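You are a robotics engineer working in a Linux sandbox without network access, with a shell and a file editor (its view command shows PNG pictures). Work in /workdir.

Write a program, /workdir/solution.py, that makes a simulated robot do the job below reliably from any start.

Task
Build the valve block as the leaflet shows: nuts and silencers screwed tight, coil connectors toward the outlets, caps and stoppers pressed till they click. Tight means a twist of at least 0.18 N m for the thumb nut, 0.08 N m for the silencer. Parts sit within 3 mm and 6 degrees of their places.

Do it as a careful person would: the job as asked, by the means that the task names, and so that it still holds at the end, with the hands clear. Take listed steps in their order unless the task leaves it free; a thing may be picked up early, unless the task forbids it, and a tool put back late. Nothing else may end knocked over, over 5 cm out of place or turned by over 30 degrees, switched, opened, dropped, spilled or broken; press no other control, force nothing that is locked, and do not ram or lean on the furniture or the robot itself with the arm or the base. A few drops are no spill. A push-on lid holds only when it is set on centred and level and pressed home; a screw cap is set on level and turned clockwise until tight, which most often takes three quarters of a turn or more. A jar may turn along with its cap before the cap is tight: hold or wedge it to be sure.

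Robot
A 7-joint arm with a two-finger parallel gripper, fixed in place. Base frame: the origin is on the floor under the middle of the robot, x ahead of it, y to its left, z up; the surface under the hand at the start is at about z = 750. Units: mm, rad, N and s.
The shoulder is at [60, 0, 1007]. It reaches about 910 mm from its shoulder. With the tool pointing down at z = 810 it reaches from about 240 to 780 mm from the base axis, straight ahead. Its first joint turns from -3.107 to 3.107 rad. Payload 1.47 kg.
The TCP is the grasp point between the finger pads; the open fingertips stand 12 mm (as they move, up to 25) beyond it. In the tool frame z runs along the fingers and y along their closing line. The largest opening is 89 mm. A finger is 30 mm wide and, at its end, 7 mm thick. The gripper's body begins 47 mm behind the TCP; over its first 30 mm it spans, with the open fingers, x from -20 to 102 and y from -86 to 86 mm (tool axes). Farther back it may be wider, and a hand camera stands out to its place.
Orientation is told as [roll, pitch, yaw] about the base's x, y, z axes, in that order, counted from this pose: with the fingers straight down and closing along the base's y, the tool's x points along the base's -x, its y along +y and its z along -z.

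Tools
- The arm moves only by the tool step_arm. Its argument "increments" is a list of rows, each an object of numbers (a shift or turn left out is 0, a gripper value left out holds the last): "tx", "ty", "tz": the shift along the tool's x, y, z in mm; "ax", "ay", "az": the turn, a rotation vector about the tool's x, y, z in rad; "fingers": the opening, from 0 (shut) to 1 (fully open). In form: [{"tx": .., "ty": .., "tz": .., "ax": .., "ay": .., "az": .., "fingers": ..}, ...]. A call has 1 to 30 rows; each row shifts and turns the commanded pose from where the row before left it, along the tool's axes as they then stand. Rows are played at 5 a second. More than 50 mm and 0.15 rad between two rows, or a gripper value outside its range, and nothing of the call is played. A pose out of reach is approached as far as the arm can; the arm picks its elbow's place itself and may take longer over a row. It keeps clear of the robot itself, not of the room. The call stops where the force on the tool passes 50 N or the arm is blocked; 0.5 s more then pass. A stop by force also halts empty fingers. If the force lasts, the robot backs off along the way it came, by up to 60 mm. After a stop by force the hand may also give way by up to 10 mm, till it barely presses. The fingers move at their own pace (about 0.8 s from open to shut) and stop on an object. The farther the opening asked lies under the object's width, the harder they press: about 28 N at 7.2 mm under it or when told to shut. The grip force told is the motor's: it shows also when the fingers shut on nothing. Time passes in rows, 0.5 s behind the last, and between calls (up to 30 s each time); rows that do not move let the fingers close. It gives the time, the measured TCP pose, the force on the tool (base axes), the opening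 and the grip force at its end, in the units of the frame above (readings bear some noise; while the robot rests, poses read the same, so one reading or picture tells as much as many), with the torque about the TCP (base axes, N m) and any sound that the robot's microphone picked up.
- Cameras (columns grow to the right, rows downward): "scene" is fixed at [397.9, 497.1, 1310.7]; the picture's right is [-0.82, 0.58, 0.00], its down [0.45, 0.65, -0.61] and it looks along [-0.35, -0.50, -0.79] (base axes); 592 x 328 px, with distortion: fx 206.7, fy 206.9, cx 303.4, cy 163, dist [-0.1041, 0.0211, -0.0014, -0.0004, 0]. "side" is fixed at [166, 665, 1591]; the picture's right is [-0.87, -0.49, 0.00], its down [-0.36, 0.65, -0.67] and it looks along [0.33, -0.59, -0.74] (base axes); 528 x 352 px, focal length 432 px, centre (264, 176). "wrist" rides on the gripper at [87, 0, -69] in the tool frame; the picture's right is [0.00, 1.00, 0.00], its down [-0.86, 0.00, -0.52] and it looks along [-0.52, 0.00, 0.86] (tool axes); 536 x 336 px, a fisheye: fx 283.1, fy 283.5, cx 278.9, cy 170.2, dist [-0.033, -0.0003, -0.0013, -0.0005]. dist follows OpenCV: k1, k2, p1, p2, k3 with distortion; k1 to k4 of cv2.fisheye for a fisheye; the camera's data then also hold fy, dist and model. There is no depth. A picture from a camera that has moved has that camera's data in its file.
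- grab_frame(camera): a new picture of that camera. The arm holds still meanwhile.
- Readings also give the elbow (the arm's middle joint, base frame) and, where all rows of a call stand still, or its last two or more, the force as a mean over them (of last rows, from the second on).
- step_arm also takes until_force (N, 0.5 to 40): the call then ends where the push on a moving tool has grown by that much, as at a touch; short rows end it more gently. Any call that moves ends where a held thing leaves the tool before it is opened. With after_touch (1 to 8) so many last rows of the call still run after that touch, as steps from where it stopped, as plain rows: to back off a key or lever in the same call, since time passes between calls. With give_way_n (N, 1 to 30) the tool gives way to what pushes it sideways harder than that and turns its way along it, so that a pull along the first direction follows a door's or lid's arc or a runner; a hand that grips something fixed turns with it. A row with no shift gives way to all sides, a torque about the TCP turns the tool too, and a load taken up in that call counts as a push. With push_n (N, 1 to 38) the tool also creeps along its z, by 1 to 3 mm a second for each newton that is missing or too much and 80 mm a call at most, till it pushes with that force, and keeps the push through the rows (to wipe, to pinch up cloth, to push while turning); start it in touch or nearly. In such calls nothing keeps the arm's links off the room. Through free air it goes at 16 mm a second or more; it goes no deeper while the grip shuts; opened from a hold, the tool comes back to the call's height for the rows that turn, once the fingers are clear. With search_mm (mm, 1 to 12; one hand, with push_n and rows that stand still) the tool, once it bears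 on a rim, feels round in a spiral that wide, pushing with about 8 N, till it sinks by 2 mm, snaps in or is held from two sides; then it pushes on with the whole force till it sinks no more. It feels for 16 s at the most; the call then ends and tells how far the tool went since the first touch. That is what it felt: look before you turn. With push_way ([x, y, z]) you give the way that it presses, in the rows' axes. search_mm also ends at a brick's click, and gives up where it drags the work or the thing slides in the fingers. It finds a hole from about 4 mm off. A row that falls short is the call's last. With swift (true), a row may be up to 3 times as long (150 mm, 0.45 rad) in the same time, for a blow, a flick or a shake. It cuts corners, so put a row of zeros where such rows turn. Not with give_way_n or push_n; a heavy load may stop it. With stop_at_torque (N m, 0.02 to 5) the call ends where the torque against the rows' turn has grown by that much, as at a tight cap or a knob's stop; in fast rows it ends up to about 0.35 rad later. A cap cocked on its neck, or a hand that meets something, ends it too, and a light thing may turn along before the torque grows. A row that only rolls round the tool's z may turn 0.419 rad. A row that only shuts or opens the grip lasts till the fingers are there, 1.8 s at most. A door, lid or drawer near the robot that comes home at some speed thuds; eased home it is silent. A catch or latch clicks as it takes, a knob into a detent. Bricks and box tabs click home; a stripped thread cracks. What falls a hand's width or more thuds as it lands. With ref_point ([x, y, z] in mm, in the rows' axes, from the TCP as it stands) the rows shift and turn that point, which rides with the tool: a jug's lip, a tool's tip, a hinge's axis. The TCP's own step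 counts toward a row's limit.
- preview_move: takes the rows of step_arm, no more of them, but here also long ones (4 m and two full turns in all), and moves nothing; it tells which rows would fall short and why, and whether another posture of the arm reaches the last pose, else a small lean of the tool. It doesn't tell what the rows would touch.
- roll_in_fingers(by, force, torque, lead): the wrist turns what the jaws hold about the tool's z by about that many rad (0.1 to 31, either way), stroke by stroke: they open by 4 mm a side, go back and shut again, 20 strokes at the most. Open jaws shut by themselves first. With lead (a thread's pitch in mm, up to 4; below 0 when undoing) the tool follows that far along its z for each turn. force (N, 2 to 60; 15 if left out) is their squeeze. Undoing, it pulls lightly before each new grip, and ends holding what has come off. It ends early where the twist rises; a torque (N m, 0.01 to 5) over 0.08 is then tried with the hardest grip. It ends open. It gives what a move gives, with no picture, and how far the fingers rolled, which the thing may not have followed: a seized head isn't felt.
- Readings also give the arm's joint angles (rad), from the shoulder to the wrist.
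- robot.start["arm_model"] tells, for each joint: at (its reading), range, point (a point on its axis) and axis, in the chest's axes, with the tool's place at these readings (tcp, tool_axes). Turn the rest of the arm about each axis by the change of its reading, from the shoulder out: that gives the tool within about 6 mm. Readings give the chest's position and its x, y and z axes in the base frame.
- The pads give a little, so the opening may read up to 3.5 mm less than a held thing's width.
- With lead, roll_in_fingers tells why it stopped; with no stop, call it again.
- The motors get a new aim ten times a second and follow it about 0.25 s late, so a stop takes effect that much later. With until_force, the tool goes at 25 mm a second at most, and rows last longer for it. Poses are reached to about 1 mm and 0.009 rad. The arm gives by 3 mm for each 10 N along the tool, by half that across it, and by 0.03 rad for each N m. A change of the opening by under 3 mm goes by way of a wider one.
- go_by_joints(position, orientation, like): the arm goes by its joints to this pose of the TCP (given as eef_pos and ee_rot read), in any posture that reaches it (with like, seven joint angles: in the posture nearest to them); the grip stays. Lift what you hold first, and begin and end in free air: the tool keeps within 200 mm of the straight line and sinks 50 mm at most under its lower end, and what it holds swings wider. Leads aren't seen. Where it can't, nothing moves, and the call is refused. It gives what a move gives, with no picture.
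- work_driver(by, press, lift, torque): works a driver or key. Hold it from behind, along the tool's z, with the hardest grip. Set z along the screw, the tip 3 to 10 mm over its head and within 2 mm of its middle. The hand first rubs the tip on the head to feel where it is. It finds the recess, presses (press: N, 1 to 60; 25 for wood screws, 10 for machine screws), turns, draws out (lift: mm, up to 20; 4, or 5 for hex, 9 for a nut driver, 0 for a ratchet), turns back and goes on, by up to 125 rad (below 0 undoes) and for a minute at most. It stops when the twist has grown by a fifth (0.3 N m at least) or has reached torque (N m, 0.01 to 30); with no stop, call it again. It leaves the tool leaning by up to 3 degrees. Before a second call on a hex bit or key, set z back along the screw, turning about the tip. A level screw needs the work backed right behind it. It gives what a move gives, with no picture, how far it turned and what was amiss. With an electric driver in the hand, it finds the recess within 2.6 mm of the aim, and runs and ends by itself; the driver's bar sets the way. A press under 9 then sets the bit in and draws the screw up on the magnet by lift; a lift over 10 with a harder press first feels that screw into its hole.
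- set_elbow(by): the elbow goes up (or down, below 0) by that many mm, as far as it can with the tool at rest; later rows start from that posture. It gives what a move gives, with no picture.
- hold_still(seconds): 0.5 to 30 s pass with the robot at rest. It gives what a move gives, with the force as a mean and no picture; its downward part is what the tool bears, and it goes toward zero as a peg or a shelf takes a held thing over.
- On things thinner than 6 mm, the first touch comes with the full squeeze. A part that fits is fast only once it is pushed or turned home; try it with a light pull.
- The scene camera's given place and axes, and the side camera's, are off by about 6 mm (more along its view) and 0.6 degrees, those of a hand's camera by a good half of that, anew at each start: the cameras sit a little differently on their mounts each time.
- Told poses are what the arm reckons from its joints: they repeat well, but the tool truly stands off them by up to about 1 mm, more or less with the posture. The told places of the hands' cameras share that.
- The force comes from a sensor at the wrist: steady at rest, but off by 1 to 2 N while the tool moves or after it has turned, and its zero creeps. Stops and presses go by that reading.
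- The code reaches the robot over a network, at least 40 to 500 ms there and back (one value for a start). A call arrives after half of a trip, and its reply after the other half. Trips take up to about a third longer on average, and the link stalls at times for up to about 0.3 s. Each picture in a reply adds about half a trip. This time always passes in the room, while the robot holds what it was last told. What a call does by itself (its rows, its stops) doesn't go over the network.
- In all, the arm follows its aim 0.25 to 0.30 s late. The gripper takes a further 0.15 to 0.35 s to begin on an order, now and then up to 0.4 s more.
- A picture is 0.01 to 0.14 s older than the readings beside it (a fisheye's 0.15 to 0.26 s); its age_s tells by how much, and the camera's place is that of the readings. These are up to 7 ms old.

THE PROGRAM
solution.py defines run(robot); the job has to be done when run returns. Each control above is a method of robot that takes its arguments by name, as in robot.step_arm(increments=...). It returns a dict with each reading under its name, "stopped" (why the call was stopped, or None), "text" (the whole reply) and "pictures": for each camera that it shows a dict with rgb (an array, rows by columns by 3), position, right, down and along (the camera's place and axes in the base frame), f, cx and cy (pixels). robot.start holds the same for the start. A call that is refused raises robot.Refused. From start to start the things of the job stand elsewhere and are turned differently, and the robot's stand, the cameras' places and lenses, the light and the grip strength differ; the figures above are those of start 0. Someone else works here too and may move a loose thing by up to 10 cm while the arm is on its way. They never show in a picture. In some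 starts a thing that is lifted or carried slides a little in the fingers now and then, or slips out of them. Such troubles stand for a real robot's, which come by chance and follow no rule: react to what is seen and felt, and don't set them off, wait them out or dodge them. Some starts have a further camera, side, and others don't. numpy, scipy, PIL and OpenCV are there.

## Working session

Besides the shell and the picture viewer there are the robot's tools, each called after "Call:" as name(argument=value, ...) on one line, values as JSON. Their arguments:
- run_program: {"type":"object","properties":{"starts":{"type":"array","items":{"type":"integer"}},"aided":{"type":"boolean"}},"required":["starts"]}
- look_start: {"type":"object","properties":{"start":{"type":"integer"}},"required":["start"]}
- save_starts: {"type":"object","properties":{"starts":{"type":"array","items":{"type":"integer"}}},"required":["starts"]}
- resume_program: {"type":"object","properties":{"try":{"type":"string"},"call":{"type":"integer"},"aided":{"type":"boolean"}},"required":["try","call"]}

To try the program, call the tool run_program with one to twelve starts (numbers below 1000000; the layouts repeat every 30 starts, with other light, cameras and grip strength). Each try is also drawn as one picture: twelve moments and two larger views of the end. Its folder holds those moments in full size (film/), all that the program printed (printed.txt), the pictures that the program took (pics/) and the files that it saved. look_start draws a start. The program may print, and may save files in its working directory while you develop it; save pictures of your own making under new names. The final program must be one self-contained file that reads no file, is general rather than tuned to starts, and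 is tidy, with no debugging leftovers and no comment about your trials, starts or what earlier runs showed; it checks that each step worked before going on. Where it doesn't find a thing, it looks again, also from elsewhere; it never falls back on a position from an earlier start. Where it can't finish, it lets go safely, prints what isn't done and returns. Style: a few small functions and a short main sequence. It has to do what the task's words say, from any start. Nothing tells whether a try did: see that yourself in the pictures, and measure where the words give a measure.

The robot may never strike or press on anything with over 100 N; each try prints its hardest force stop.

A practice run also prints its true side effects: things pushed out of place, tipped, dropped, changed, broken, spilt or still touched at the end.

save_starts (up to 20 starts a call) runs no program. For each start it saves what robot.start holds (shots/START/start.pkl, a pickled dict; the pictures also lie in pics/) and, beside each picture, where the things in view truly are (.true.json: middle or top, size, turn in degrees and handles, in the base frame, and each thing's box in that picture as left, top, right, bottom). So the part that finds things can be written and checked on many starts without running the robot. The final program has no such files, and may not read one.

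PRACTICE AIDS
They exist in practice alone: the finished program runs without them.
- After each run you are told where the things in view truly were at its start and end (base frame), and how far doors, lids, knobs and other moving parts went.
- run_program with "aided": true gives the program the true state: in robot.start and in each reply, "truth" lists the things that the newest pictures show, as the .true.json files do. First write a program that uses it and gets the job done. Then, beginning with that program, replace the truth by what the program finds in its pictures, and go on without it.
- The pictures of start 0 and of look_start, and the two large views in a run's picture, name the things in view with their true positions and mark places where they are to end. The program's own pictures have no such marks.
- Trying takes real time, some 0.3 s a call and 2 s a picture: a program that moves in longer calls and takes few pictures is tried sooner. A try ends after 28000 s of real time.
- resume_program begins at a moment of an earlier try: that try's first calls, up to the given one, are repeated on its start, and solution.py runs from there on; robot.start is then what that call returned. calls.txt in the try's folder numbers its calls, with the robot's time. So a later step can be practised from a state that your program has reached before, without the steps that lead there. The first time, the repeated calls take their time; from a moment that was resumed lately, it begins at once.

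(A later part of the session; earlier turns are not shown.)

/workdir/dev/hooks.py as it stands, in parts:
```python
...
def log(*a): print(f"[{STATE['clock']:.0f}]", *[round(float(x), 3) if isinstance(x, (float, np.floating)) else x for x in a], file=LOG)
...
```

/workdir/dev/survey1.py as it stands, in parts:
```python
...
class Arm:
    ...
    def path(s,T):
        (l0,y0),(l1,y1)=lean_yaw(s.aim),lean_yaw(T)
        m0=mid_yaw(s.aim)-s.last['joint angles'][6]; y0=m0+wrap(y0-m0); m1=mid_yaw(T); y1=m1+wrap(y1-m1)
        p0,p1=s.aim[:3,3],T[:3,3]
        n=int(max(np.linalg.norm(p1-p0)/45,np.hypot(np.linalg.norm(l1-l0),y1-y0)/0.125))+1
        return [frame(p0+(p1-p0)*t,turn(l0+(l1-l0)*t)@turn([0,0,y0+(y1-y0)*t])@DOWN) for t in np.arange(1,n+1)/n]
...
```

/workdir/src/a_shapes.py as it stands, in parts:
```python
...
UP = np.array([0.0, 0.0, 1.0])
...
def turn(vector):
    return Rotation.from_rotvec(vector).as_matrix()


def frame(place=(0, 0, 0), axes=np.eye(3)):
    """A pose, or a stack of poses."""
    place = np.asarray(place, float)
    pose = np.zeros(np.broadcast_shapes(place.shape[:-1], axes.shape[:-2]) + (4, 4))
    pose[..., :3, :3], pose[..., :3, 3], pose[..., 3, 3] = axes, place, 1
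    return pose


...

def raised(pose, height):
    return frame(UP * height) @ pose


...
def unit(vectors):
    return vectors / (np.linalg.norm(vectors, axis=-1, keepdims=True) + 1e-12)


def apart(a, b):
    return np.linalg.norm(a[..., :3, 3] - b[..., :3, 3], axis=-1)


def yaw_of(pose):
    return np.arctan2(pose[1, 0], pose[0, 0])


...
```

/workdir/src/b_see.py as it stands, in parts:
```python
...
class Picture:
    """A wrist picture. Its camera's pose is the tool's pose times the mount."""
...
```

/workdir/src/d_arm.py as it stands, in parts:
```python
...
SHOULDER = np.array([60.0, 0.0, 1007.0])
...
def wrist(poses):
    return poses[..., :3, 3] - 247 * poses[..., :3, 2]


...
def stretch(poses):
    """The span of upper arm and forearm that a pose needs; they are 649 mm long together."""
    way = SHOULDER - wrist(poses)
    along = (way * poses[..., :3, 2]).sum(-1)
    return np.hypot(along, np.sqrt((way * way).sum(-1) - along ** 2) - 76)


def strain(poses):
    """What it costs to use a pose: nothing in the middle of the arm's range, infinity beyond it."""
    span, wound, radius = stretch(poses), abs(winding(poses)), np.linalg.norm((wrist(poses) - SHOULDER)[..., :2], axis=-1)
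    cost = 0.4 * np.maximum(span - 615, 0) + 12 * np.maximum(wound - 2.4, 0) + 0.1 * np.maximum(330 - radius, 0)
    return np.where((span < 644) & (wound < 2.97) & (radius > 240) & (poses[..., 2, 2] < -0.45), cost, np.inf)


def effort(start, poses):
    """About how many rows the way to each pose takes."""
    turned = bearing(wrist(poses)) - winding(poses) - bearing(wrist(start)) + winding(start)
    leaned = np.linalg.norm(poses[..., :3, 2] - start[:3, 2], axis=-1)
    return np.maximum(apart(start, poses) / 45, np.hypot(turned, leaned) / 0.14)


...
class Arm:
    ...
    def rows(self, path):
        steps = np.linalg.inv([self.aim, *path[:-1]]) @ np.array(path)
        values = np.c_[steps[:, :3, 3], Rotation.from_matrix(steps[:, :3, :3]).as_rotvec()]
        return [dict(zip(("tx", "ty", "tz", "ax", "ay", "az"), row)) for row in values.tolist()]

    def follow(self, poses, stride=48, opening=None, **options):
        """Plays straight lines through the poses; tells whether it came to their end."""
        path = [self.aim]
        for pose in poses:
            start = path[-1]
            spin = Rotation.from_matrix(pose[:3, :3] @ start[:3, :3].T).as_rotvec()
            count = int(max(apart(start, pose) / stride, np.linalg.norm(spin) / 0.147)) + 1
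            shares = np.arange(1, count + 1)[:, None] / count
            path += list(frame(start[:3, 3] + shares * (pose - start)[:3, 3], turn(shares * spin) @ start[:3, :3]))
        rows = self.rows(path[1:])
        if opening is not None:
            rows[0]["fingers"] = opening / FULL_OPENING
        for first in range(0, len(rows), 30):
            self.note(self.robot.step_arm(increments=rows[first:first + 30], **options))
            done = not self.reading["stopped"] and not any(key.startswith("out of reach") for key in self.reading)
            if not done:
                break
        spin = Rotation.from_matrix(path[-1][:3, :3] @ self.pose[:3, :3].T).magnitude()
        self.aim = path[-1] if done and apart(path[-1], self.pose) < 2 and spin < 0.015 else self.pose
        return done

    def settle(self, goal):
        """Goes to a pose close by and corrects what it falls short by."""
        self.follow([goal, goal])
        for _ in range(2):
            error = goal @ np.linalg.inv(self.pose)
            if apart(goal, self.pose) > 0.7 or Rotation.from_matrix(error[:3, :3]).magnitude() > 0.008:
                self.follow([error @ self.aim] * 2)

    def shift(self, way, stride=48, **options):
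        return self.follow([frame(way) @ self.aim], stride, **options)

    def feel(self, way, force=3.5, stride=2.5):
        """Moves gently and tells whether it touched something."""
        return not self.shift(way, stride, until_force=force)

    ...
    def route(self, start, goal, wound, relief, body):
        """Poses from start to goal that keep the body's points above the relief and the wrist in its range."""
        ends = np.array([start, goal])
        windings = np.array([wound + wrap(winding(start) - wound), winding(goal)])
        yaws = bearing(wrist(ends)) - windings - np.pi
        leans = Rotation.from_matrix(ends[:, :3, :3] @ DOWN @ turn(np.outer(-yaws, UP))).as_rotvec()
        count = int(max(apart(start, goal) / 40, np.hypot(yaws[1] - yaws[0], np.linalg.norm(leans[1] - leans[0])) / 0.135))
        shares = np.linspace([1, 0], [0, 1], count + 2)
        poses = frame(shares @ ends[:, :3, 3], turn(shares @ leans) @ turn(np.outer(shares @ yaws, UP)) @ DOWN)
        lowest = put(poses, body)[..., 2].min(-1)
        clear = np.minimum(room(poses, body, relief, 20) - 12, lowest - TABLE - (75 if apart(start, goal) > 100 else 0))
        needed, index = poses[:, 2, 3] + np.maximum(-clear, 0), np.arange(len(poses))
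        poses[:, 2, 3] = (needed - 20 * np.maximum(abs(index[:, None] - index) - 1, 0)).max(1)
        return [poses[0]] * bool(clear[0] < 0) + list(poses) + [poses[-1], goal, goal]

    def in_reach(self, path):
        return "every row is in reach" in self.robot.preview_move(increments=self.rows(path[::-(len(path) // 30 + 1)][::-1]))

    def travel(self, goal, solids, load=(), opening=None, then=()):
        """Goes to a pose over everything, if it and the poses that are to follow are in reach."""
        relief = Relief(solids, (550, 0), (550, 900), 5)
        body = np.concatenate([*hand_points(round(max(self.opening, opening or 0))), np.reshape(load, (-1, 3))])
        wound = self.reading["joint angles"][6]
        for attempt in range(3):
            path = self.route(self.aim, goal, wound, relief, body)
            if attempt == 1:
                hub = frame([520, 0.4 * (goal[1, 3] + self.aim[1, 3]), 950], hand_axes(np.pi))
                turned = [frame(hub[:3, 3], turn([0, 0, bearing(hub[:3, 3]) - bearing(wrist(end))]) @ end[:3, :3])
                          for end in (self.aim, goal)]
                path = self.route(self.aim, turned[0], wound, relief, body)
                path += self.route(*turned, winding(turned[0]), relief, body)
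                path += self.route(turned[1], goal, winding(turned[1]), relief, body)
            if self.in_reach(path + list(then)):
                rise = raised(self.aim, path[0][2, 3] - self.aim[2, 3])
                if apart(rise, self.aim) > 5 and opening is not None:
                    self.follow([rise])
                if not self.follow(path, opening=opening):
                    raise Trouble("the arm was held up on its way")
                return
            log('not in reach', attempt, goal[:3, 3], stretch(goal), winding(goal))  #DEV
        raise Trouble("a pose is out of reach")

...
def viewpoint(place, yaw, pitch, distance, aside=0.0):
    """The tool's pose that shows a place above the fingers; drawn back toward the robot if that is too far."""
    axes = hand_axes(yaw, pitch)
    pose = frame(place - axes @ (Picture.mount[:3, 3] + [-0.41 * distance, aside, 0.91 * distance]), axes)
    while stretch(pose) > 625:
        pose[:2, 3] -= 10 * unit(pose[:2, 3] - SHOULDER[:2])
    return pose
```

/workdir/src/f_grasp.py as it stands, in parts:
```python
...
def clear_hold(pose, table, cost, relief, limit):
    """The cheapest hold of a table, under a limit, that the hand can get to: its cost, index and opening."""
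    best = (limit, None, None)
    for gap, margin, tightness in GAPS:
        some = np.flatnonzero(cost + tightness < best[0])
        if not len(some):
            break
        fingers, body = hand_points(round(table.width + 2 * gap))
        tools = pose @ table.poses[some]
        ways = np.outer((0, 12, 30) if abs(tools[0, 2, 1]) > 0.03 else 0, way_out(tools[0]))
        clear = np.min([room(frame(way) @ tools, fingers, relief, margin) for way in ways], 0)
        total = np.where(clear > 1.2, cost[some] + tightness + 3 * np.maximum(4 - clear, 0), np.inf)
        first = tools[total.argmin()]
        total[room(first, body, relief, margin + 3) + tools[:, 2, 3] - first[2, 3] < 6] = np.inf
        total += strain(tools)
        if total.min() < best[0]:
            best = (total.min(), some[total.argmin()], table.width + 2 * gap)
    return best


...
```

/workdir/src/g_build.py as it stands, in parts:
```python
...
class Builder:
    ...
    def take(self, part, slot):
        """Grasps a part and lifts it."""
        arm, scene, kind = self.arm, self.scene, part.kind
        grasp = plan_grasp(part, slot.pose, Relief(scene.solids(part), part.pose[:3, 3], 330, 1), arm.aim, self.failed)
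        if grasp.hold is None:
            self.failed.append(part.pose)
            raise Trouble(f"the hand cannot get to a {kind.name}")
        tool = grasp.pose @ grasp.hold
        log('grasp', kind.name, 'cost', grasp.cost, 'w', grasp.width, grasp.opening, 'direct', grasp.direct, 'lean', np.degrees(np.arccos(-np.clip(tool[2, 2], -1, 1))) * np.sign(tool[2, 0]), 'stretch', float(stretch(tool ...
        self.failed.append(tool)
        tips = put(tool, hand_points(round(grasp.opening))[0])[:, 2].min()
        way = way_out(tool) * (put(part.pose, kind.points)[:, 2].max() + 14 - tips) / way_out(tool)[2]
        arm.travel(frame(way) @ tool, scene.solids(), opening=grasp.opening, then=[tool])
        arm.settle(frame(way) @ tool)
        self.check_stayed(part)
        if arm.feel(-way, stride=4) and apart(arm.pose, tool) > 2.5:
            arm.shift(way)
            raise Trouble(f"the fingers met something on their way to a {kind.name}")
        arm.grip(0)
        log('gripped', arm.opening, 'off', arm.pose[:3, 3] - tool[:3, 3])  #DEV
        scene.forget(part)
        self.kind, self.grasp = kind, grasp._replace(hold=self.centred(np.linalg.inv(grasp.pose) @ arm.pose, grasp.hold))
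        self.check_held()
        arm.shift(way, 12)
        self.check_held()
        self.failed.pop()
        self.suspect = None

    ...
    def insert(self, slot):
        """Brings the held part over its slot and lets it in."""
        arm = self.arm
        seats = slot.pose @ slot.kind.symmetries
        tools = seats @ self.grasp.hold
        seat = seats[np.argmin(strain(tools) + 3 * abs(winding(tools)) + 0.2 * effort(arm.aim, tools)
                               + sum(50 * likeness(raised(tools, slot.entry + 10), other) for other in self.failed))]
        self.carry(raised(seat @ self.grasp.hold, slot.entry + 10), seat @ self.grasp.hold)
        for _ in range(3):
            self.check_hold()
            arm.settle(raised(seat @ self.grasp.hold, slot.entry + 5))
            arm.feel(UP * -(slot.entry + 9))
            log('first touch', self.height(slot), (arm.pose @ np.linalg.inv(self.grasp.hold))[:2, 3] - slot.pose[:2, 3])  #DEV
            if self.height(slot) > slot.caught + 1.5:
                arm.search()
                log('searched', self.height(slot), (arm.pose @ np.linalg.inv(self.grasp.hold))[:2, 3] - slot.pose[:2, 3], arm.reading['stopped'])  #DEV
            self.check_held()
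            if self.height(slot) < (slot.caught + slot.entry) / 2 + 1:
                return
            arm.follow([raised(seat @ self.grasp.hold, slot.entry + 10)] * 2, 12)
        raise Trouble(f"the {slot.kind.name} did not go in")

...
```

Call:
run_program(starts=[5,17], aided=true)

```text
start 5: the program ran to its end; ended at 254 s after 178 calls; force stops 0; side effects: cartridge is still touched; picture: runs/015_start5/film.png
truly, at the start (base frame, mm): valve cartridge middle [504.0, 569.0, 784.0], turned 146.0 degrees; solenoid coil middle [496.0, -352.0, 765.0], turned 109.0 degrees; valve cartridge middle [716.0, 435.0, 784.0], turned -8.0 degrees; solenoid coil middle [619.0, -234.0, 781.0], turned 23.0 degrees; valve cartridge middle [454.0, 438.0, 784.0], turned -37.0 degrees; solenoid coil middle [433.0, -132.0, 765.0], turned -137.0 degrees; valve cartridge middle [739.0, 26.0, 784.0], turned -92.0 degrees; solenoid coil middle [510.0, -244.0, 781.0], turned -175.0 degrees; retaining plate middle [660.0, 100.0, 769.0], turned -90.0 degrees; coil cap middle [607.0, -8.0, 757.0], turned 51.0 degrees; coil cap middle [590.0, -99.0, 773.0], turned 105.0 degrees; coil cap middle [458.0, -29.0, 757.0], turned -2.0 degrees; coil cap middle [716.0, -199.0, 757.0], turned -110.0 degrees; thumb nut middle [527.0, 373.0, 782.0], turned 108.0 degrees; silencer middle [731.0, 313.0, 768.0], turned -64.0 degrees; test port stopper middle [376.0, 246.0, 767.0], turned 3.0 degrees
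truly, at the end (base frame, mm): valve cartridge middle [503.0, 568.0, 835.0], turned 146.0 degrees; solenoid coil middle [496.0, -352.0, 765.0], turned 109.0 degrees; valve cartridge middle [566.0, 127.0, 798.0], turned -87.0 degrees; solenoid coil middle [619.0, -234.0, 781.0], turned 23.0 degrees; valve cartridge middle [566.0, 73.0, 798.0], turned -74.0 degrees; solenoid coil middle [433.0, -132.0, 765.0], turned -137.0 degrees; valve cartridge middle [566.0, 19.0, 798.0], turned -137.0 degrees; solenoid coil middle [510.0, -244.0, 781.0], turned -175.0 degrees; retaining plate middle [660.0, 100.0, 769.0], turned -90.0 degrees; coil cap middle [590.0, -99.0, 773.0], turned 105.0 degrees; coil cap middle [458.0, -29.0, 757.0], turned -2.0 degrees; coil cap middle [716.0, -199.0, 757.0], turned -110.0 degrees; thumb nut middle [527.0, 373.0, 782.0], turned 108.0 degrees; silencer middle [731.0, 313.0, 768.0], turned -64.0 degrees; test port stopper middle [376.0, 246.0, 767.0], turned 3.0 degrees; thumb nut middle [504.0, 320.0, 782.0], turned 0.0 degrees
Not done: a pose is out of reach

start 17: the program ran to its end; ended at 85 s after 69 calls; force stops 0; side effects: cartridge is still touched; picture: runs/015_start17/film.png
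truly, at the start (base frame, mm): valve cartridge middle [731.0, 245.0, 784.0], turned -27.0 degrees; solenoid coil middle [446.0, -202.0, 765.0], turned -46.0 degrees; valve cartridge middle [346.0, 92.0, 784.0], turned -1.0 degrees; solenoid coil middle [717.0, -158.0, 765.0], turned 130.0 degrees; valve cartridge middle [741.0, 432.0, 784.0], turned 55.0 degrees; solenoid coil middle [670.0, -285.0, 781.0], turned -58.0 degrees; valve cartridge middle [454.0, 469.0, 784.0], turned -138.0 degrees; solenoid coil middle [533.0, -358.0, 765.0], turned 105.0 degrees; retaining plate middle [663.0, 129.0, 769.0], turned -90.0 degrees; coil cap middle [736.0, -243.0, 757.0], turned -111.0 degrees; coil cap middle [421.0, -109.0, 757.0], turned 42.0 degrees; coil cap middle [462.0, 17.0, 757.0], turned 55.0 degrees; coil cap middle [702.0, -49.0, 757.0], turned -78.0 degrees; thumb nut middle [522.0, 435.0, 782.0], turned -90.0 degrees; silencer middle [567.0, 577.0, 768.0], turned 131.0 degrees; test port stopper middle [800.0, 366.0, 767.0], turned 97.0 degrees
truly, at the end (base frame, mm): valve cartridge middle [729.0, 243.0, 855.0], turned -27.0 degrees; solenoid coil middle [446.0, -202.0, 765.0], turned -46.0 degrees; valve cartridge middle [346.0, 92.0, 784.0], turned -1.0 degrees; solenoid coil middle [717.0, -158.0, 765.0], turned 130.0 degrees; valve cartridge middle [741.0, 432.0, 784.0], turned 55.0 degrees; solenoid coil middle [670.0, -285.0, 781.0], turned -58.0 degrees; valve cartridge middle [454.0, 469.0, 784.0], turned -138.0 degrees; solenoid coil middle [533.0, -358.0, 765.0], turned 105.0 degrees; retaining plate middle [663.0, 129.0, 769.0], turned -90.0 degrees; coil cap middle [736.0, -243.0, 757.0], turned -111.0 degrees; coil cap middle [421.0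, -109.0, 757.0], turned 42.0 degrees; coil cap middle [462.0, 17.0, 757.0], turned 55.0 degrees; coil cap middle [702.0, -49.0, 757.0], turned -78.0 degrees; thumb nut middle [522.0, 435.0, 782.0], turned -90.0 degrees; silencer middle [567.0, 577.0, 768.0], turned 131.0 degrees; test port stopper middle [800.0, 366.0, 767.0], turned 97.0 degrees
Not done: a pose is out of reach
```

```bash
cd /workdir; cat > dev/v.sh <<'E'
#!/bin/bash
grep -v -E "^   \.|\] seed|\] slab|\] leaflet|\] block|coil reading" /workdir/runs/$1/log.txt | cut -c1-${2:-200}
E
chmod +x dev/v.sh; dev/v.sh 015_start5 | head -70; tail -30 runs/015_start17/log.txt | cut -c1-220 | head -16
```

```text
[47] plate [660.23 100.19 772.32] [ 0.  0. -0.] 0.97
[77] refit cartridge [739.51  26.48 784.  ] moved [-0.07  0.11  0.  ] st 0 q 0.547 TRUE cartridge [739.0, 26.0, 784.0] y-92.0 t0
[77] grasp cartridge cost 7.187 w 12.0 24.0 direct True lean -0.0 stretch 606.801 wind -0.878
[82] stayed 490.494 1140.648 [-0.45  0.01  0.  ] TRUE cartridge [739.0, 26.0, 784.0] y-92.0 t0
[87] gripped 12.0 off [ 0.59  0.02 -0.38]
[92] hold cartridge shift [-4.02  0.    4.12] turn [0.   3.98 0.  ] q 0.37 TRUE [ 0.21 -0.19  0.5 ] 0 w 12.0
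[100] first touch -0.001 [ 0.21 -0.18]
[109] SEATED? cartridge [ 0.19 -0.13 -0.44] tilt 0.0 q 0.479 TRUE cartridge [566.0, 19.0, 798.0] y-137.0 t0 [565.58  19.25 798.  ]
[117] refit cartridge [453.72 438.35 784.  ] moved [ 0.24 -0.34  0.  ] st 0 q 0.576 TRUE cartridge [454.0, 438.0, 784.0] y-37.0 t0
[117] grasp cartridge cost 7.163 w 12.0 24.0 direct True lean -0.0 stretch 516.468 wind 0.054
[123] stayed 573.295 1139.823 [0.29 0.02 0.  ] TRUE cartridge [454.0, 438.0, 784.0] y-37.0 t0
[128] gripped 12.0 off [0.48 0.15 0.02]
[134] hold cartridge shift [-2.39  0.    2.65] turn [0.   1.35 0.  ] q 0.359 TRUE [ 0.38 -0.21 -0.3 ] 0 w 12.0
[141] first touch 0.1 [ 0.66 -0.01]
[150] SEATED? cartridge [ 0.91 -0.26 -0.66] tilt 0.0 q 0.48 TRUE cartridge [566.0, 73.0, 798.0] y-74.0 t0 [565.59  73.25 798.  ]
[159] refit cartridge [715.98 435.81 784.  ] moved [ 0.02 -0.1   0.  ] st 0 q 0.552 TRUE cartridge [716.0, 435.0, 784.0] y-8.0 t0
[159] grasp cartridge cost 64.847 w 12.0 24.0 direct False lean 30.0 stretch 614.661 wind -0.696
[167] stayed 446.818 824.372 [ 0.61 -0.98  0.  ] TRUE cartridge [716.0, 435.0, 784.0] y-8.0 t0
[173] gripped 12.0 off [ 0.35 -0.05  0.67]
[175] rest [410.   327.25 784.  ] lean 30.0 drop 0.0 stretch 350.505 wind -1.275
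[179] hold cartridge shift [-4.91  0.    4.64] turn [0.   0.89 0.  ] q 0.352 TRUE [-0.76  0.11  0.02] 0 w 12.0
[183] set down True [-1.27 -1.49 -0.  ]
[192] refit cartridge [409.1  325.34 784.  ] moved [-0.9  -1.91  0.  ] st 0 q 0.499 TRUE cartridge [409.0, 325.0, 784.0] y26.0 t0
[192] grasp cartridge cost 7.183 w 12.0 24.0 direct True lean -0.0 stretch 405.365 wind -1.474
[199] stayed 499.513 1142.793 [-0.59  0.19  0.  ] TRUE cartridge [409.0, 325.0, 784.0] y26.0 t0
[204] gripped 11.6 off [ 0.   -0.64 -0.78]
[211] hold cartridge shift [-2.79  0.    4.24] turn [0.   1.43 0.  ] q 0.362 TRUE [ 0.39  0.22 -0.3 ] 0 w 11.6
[216] first touch 0.101 [-0.23  0.06]
[225] SEATED? cartridge [ 0.17  0.24 -0.97] tilt 0.0 q 0.467 TRUE cartridge [566.0, 127.0, 798.0] y-87.0 t0 [565.6  127.25 798.  ]
[234] refit cartridge [503.82 569.04 784.  ] moved [ 0.43 -0.31  0.  ] st 0 q 0.511 TRUE cartridge [504.0, 569.0, 784.0] y146.0 t0
[234] grasp cartridge cost 22.525 w 12.0 24.0 direct True lean 0.0 stretch 643.936 wind -0.271
[240] stayed 464.846 1115.352 [ 0.11 -0.25  0.  ] TRUE cartridge [504.0, 569.0, 784.0] y146.0 t0
[245] gripped 11.6 off [-0.5   0.01 -0.08]
[247] not in reach 0 [561.29 179.46 859.9 ] 467.247 -0.049
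[247] not in reach 1 [561.29 179.46 859.9 ] 467.247 -0.049
[247] not in reach 2 [561.29 179.46 859.9 ] 467.247 -0.049
[247] TROUBLE a pose is out of reach
[247] rest [410.   341.25 784.  ] lean 0.0 drop 0.0 stretch 412.315 wind 0.185
[247] not in reach 0 [406.11 338.65 837.9 ] 415.596 0.185
[247] not in reach 1 [406.11 338.65 837.9 ] 415.596 0.185
[247] not in reach 2 [406.11 338.65 837.9 ] 415.596 0.185
[247] TROUBLE a pose is out of reach
[247] rest [410.   341.25 784.  ] lean 0.0 drop 0.0 stretch 414.36 wind -1.002
[247] not in reach 0 [410.91 336.66 837.9 ] 417.624 -1.002
[247] not in reach 1 [410.91 336.66 837.9 ] 417.624 -1.002
[247] not in reach 2 [410.91 336.66 837.9 ] 417.624 -1.002
[247] TROUBLE a pose is out of reach
[247] rest [350.   401.25 784.  ] lean 0.0 drop 0.0 stretch 418.851 wind -0.433
[247] not in reach 0 [349.09 396.66 837.9 ] 422.081 -0.433
[247] not in reach 1 [349.09 396.66 837.9 ] 422.081 -0.433
[247] not in reach 2 [349.09 396.66 837.9 ] 422.081 -0.433
[247] TROUBLE a pose is out of reach
[247] rest [350.   401.25 784.  ] lean 0.0 drop 0.0 stretch 419.675 wind 0.755
[247] not in reach 0 [345.41 400.34 837.9 ] 422.899 0.755
[247] not in reach 1 [345.41 400.34 837.9 ] 422.899 0.755
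[247] not in reach 2 [345.41 400.34 837.9 ] 422.899 0.755
[247] TROUBLE a pose is out of reach
[247] rest [410.   341.25 784.  ] lean 0.0 drop 0.0 stretch 417.852 wind -1.789
[247] not in reach 0 [413.89 338.65 837.9 ] 421.089 -1.789
[247] not in reach 1 [413.89 338.65 837.9 ] 421.089 -1.789
[247] not in reach 2 [413.89 338.65 837.9 ] 421.089 -1.789
[247] TROUBLE a pose is out of reach
[254] cpu 29.066
[80] not in reach 1 [565.92  18.59 858.9 ] 441.478 -0.094
[80] not in reach 2 [565.92  18.59 858.9 ] 441.478 -0.094
[80] TROUBLE a pose is out of reach
[80] rest [410.  338.6 784. ] lean 0.0 drop 0.0 stretch 414.84 wind -0.999
[80] not in reach 0 [410.02 338.49 836.9 ] 418.052 -0.999
[80] not in reach 1 [410.02 338.49 836.9 ] 418.052 -0.999
[80] not in reach 2 [410.02 338.49 836.9 ] 418.052 -0.999
[80] TROUBLE a pose is out of reach
[80] rest [410.  338.6 784. ] lean 0.0 drop 0.0 stretch 414.805 wind 0.573
[80] not in reach 0 [409.88 338.58 836.9 ] 418.018 0.573
[80] not in reach 1 [409.88 338.58 836.9 ] 418.018 0.573
[80] not in reach 2 [409.88 338.58 836.9 ] 418.018 0.573
[80] TROUBLE a pose is out of reach
[80] rest [410.  338.6 784. ] lean 0.0 drop 0.0 stretch 414.789 wind -0.213
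[80] not in reach 0 [409.93 338.51 836.9 ] 418.002 -0.213
[80] not in reach 1 [409.93 338.51 836.9 ] 418.002 -0.213
```

```bash
cd /workdir; ls -la --time-style=full-iso runs/015_start5/ | cut -c30-; dev/v.sh 015_start17 | head -8; grep -B3 -A3 "gripped" runs/015_start17/log.txt | cut -c1-200; grep -A14 "hold cartridge" runs/015_start5/log.txt | head -32 | cut -c1-220
```

```text
 4096 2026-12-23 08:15:35.549688427 +0000 .
 4096 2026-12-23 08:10:45.797701439 +0000 ..
 3868 1970-01-01 00:00:00.000000000 +0000 calls.txt
 4096 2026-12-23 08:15:35.521688428 +0000 film
83524 1970-01-01 00:00:00.000000000 +0000 film.png
91796 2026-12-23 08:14:29.097691411 +0000 holds.pkl
18951 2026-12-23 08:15:13.777689405 +0000 log.txt
12928 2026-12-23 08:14:43.828498715 +0000 now.pkl
 4096 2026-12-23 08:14:56.847142713 +0000 pics
35089 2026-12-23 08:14:56.857690164 +0000 pics.pkl
   33 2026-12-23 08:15:12.450300104 +0000 printed.txt
77857 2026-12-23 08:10:45.737563406 +0000 solution.py
[40] plate [663.34 128.81 772.4 ] [0. 0. 0.] 0.96
[69] refit cartridge [730.87 244.   784.  ] moved [-0.67 -0.65  0.  ] st 0 q 0.482 TRUE cartridge [731.0, 245.0, 784.0] y-27.0 t0
[69] grasp cartridge cost 17.434 w 12.0 24.0 direct True lean 0.0 stretch 640.495 wind -0.698
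[74] stayed 492.998 1141.87 [-0.3  -0.24  0.  ] TRUE cartridge [731.0, 245.0, 784.0] y-27.0 t0
[78] gripped 12.1 off [ 0.63 -0.5  -1.08]
[80] not in reach 0 [565.92  18.59 858.9 ] 441.478 -0.094
[80] not in reach 1 [565.92  18.59 858.9 ] 441.478 -0.094
[80] not in reach 2 [565.92  18.59 858.9 ] 441.478 -0.094
[74] stayed 492.998 1141.87 [-0.3  -0.24  0.  ] TRUE cartridge [731.0, 245.0, 784.0] y-27.0 t0
   . [731.2, 243.9, 816.6] [0.002, 0.0, -2.093] F [-0.1, 0.1, -0.1] Tz -0.01 w 24.0 0.1 J [ 0.2  1.1  0.3  0.7 -0.3  1.3 -0.6]  
   . [731.5, 243.5, 816.9] [-0.005, -0.004, -2.093] F [-0.1, 0.3, 0.1] Tz 0.0 w 12.1 24.0 J [ 0.2  1.2  0.3  0.7 -0.3  1.3 -0.6]  
[78] gripped 12.1 off [ 0.63 -0.5  -1.08]
   . [731.0, 243.8, 855.8] [-0.004, 0.0, -2.093] F [0.1, 0.3, -0.6] Tz -0.01 w 12.1 24.3 J [ 0.3  1.2  0.3  0.6 -0.3  1.4 -0.6]  
[80] not in reach 0 [565.92  18.59 858.9 ] 441.478 -0.094
[80] not in reach 1 [565.92  18.59 858.9 ] 441.478 -0.094
[92] hold cartridge shift [-4.02  0.    4.12] turn [0.   3.98 0.  ] q 0.37 TRUE [ 0.21 -0.19  0.5 ] 0 w 12.0
   . [566.3, 19.1, 853.6] [-0.001, 0.0, -3.012] F [-0.1, 0.3, -0.8] Tz 0.01 w 12.0 27.6 J [-0.3  0.3  0.4  2.1 -0.1  0.8  0. ]  
   . [566.6, 19.1, 855.0] [-0.001, 0.0, -3.012] F [0.0, 0.3, -0.8] Tz 0.0 w 12.0 27.9 J [-0.3  0.3  0.4  2.1 -0.1  0.8  0. ]  
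   . [565.4, 19.4, 854.8] [-0.001, 0.0, -3.012] F [-0.1, 0.2, -0.7] Tz 0.0 w 12.0 27.4 J [-0.3  0.3  0.4  2.1 -0.1  0.8  0. ]  
   . [566.0, 19.1, 831.6] [0.0, 0.005, -3.011] F [0.7, 0.0, 0.7] Tz 0.0 w 12.0 27.8 J [-0.3  0.3  0.3  2.1 -0.2  0.8  0. ] stopped in row 11: the force on the tool changed b 
[100] first touch -0.001 [ 0.21 -0.18]
   . [565.1, 19.2, 831.9] [0.0, 0.005, -3.011] F [-0.1, -0.1, 0.0] Tz 0.01 w 20.8 0.2 J [-0.3  0.3  0.3  2.1 -0.2  0.8  0. ]  
   . [565.8, 19.7, 877.0] [0.0, 0.005, -3.011] F [0.1, 0.0, 0.0] Tz 0.0 w 20.8 0.1 J [-0.3  0.2  0.4  2.  -0.1  0.9 -0. ]  
   . picture 16
   . [503.8, -40.3, 891.1] [0.004, 0.398, 2.941] F [0.0, -0.1, -0.2] Tz 0.01 w 20.8 0.0 J [-0.4 -0.2  0.3  2.6 -0.   0.3  0.2]  
   . picture 17
   . [497.4, 82.9, 890.9] [0.0, 0.395, -2.859] F [0.0, -0.2, -0.1] Tz 0.01 w 20.8 0.0 J [-0.1 -0.2  0.3  2.6  0.2  0.3 -0.3]  
   . picture 18
[109] SEATED? cartridge [ 0.19 -0.13 -0.44] tilt 0.0 q 0.479 TRUE cartridge [566.0, 19.0, 798.0] y-137.0 t0 [565.58  19.25 798.  ]
   . [426.5, 398.8, 875.9] [-0.003, 0.399, -2.06] F [-0.2, -0.3, 0.0] Tz -0.01 w 20.8 0.0 J [ 0.3  0.2  0.5  2.3  0.1  0.3 -0.4]  
--
[134] hold cartridge shift [-2.39  0.    2.65] turn [0.   1.35 0.  ] q 0.359 TRUE [ 0.38 -0.21 -0.3 ] 0 w 12.0
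   . [565.8, 74.0, 854.9] [0.0, -0.002, -3.011] F [-0.5, 0.0, -0.9] Tz 0.0 w 12.0 27.8 J [ 0.1  0.3  0.1  2.  -0.   0.8  0. ]  
   . [565.9, 74.0, 855.2] [0.0, 0.0, -3.011] F [0.0, 0.0, -0.7] Tz 0.0 w 12.0 28.0 J [ 0.1  0.3  0.1  2.  -0.   0.8  0. ]  
   . [565.6, 72.9, 854.8] [0.0, 0.0, -3.011] F [0.1, 0.1, -0.7] Tz 0.0 w 12.0 27.6 J [ 0.1  0.3  0.1  2.  -0.   0.8  0. ]  
   . [566.7, 73.3, 832.1] [0.0, 0.0, -3.011] F [-0.5, -0.1, 0.3] Tz 0.0 w 12.0 27.8 J [ 0.1  0.3  0.1  2.1 -0.   0.8  0. ] stopped in row 11: the force on the tool changed b 
[141] first touch 0.1 [ 0.66 -0.01]
   . [566.4, 72.5, 831.9] [0.0, 0.0, -3.011] F [-0.1, -0.1, -0.1] Tz -0.01 w 20.8 0.0 J [ 0.1  0.3  0.1  2.1 -0.   0.8  0. ]  
   . [566.0, 72.9, 877.1] [0.0, 0.0, -3.011] F [0.0, 0.0, -0.5] Tz -0.01 w 20.8 0.0 J [ 0.1  0.2  0.1  2.  -0.   0.9  0. ]  
   . picture 23
   . [490.9, 127.5, 890.2] [0.002, 0.4, -2.751] F [0.0, -0.3, -0.3] Tz 0.01 w 20.8 0.1 J [ 0.2 -0.2  0.1  2.6  0.2  0.3 -0.3]  
   . picture 24
   . [510.8, 6.4, 890.0] [-0.002, 0.398, 3.047] F [0.0, 0.1, -0.1] Tz -0.01 w 20.8 0.0 J [-0.1 -0.1  0.1  2.6 -0.1  0.3  0.2]  
   . picture 25
[150] SEATED? cartridge [ 0.91 -0.26 -0.66] tilt 0.0 q 0.48 TRUE cartridge [566.0, 73.0, 798.0] y-74.0 t0 [565.59  73.25 798.  ]
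   . [679.3, 402.7, 876.1] [0.004, 0.401, -2.314] F [0.3, -0.1, 0.1] Tz 0.01 w 20.8 0.0 J [ 0.3  0.8  0.4  1.3 -0.3  0.7 -0.2]  
--
```

```bash
cd /workdir; python3 - <<'E'
s=open('src/d_arm.py').read()
s=s.replace('''def effort(start, poses):''','''def drawn_in(poses, limit):
    """Poses moved toward the robot till they need no more than that stretch."""
    for _ in range(4):
        poses = frame(unit((SHOULDER - wrist(poses)) * [1, 1, 0]) * np.maximum(stretch(poses) - limit, 0)[..., None]) @ poses
    return poses


def effort(start, poses):''')
s=s.replace('''    pose = frame(place - axes @ (Picture.mount[:3, 3] + [-0.41 * distance, aside, 0.91 * distance]), axes)
    while stretch(pose) > 625:
        pose[:2, 3] -= 10 * unit(pose[:2, 3] - SHOULDER[:2])
    return pose''','''    return drawn_in(frame(place - axes @ (Picture.mount[:3, 3] + [-0.41 * distance, aside, 0.91 * distance]), axes), 622)''')
s=s.replace('''        return [poses[0]] * bool(clear[0] < 0) + list(poses) + [poses[-1], goal, goal]''','''        poses = drawn_in(poses, 643)
        return [poses[0]] * bool(clear[0] < 0) + list(poses) + [poses[-1], goal, goal]''')
old=s[s.index("        spin = Rotation.from_matrix(path[-1]"):s.index("    def shift(self")]
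s=s.replace(old,'''        spin = Rotation.from_matrix(self.pose[:3, :3] @ path[-1][:3, :3].T).as_rotvec()
        share = 0.35 if done and apart(path[-1], self.pose) < 2 and np.linalg.norm(spin) < 0.015 else 1
        self.aim = between(path[-1], self.pose, share)
        return done

''')
old=s[s.index("            spin = Rotation.from_matrix(pose[:3, :3] @ start"):s.index("        rows = self.rows(path[1:])")]
s=s.replace(old,'''            count = int(max(apart(start, pose) / stride, angle_between(start, pose) / 0.147)) + 1
            path += list(between(start, pose, np.arange(1, count + 1)[:, None] / count))
''')
s=s.replace('''        spin = Rotation.from_matrix(self.pose[:3, :3] @ path[-1][:3, :3].T).as_rotvec()
        share = 0.35 if done and apart(path[-1], self.pose) < 2 and np.linalg.norm(spin) < 0.015 else 1
        self.aim = between(path[-1], self.pose, share)
''','''        arrived = done and apart(path[-1], self.pose) < 2 and angle_between(path[-1], self.pose) < 0.015
        self.aim = between(path[-1], self.pose, 0.35) if arrived else self.pose
''')
s=s.replace("for attempt in range(3):\n            path","for attempt in range(2):\n            path")
s=s.replace('''                rise = raised(self.aim, path[0][2, 3] - self.aim[2, 3])
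                if apart(rise, self.aim) > 5 and opening is not None:
                    self.follow([rise])
''','''                if apart(path[0], self.aim) > 5 and opening is not None:
                    self.follow(path[:1])
''')
s=s.replace('''        return "every row is in reach" in self.robot.preview_move(increments=self.rows(path[::-(len(path) // 30 + 1)][::-1]))''',
'''        verdict = self.robot.preview_move(increments=self.rows(path[::-(len(path) // 30 + 1)][::-1]))
        if "every row is in reach" not in verdict: log('preview', len(path), verdict[:330].replace('\\n', ' '))  #DEV
        return "every row is in reach" in verdict''')
open('src/d_arm.py','w').write(s)
s=open('src/a_shapes.py').read()
s=s.replace('''def yaw_of(pose):''','''def angle_between(a, b):
    return Rotation.from_matrix(b[:3, :3] @ a[:3, :3].T).magnitude()


def between(a, b, share):
    """The pose that share of the way from a to b."""
    spin = Rotation.from_matrix(b[:3, :3] @ a[:3, :3].T).as_rotvec()
    return frame(a[:3, 3] + share * (b - a)[:3, 3], turn(share * spin) @ a[:3, :3])


def yaw_of(pose):''')
open('src/a_shapes.py','w').write(s)
s=open('src/f_grasp.py').read()
s=s.replace("        total += strain(tools)\n","        total += np.maximum(strain(tools), strain(raised(tools, 40)))\n")
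s=s.replace("def raised","def raised")
open('src/f_grasp.py','w').write(s)
s=open('src/a_shapes.py').read()
s=s.replace("    return frame(UP * height) @ pose","    return frame(np.multiply.outer(height, UP)) @ pose")
open('src/a_shapes.py','w').write(s)
s=open('src/g_build.py').read()
s=s.replace("        arm.settle(frame(way) @ tool)\n","")
s=s.replace("        if arm.feel(-way, stride=4) and apart","        if arm.feel(tool[:3, 3] - arm.aim[:3, 3], stride=4) and apart")
s=s.replace("            arm.settle(raised(seat @ self.grasp.hold, slot.entry + 5))\n","            arm.follow([raised(seat @ self.grasp.hold, slot.entry + 5)])\n")
open('src/g_build.py','w').write(s)
E
python3 dev/build.py
```

```text
1499 lines
```

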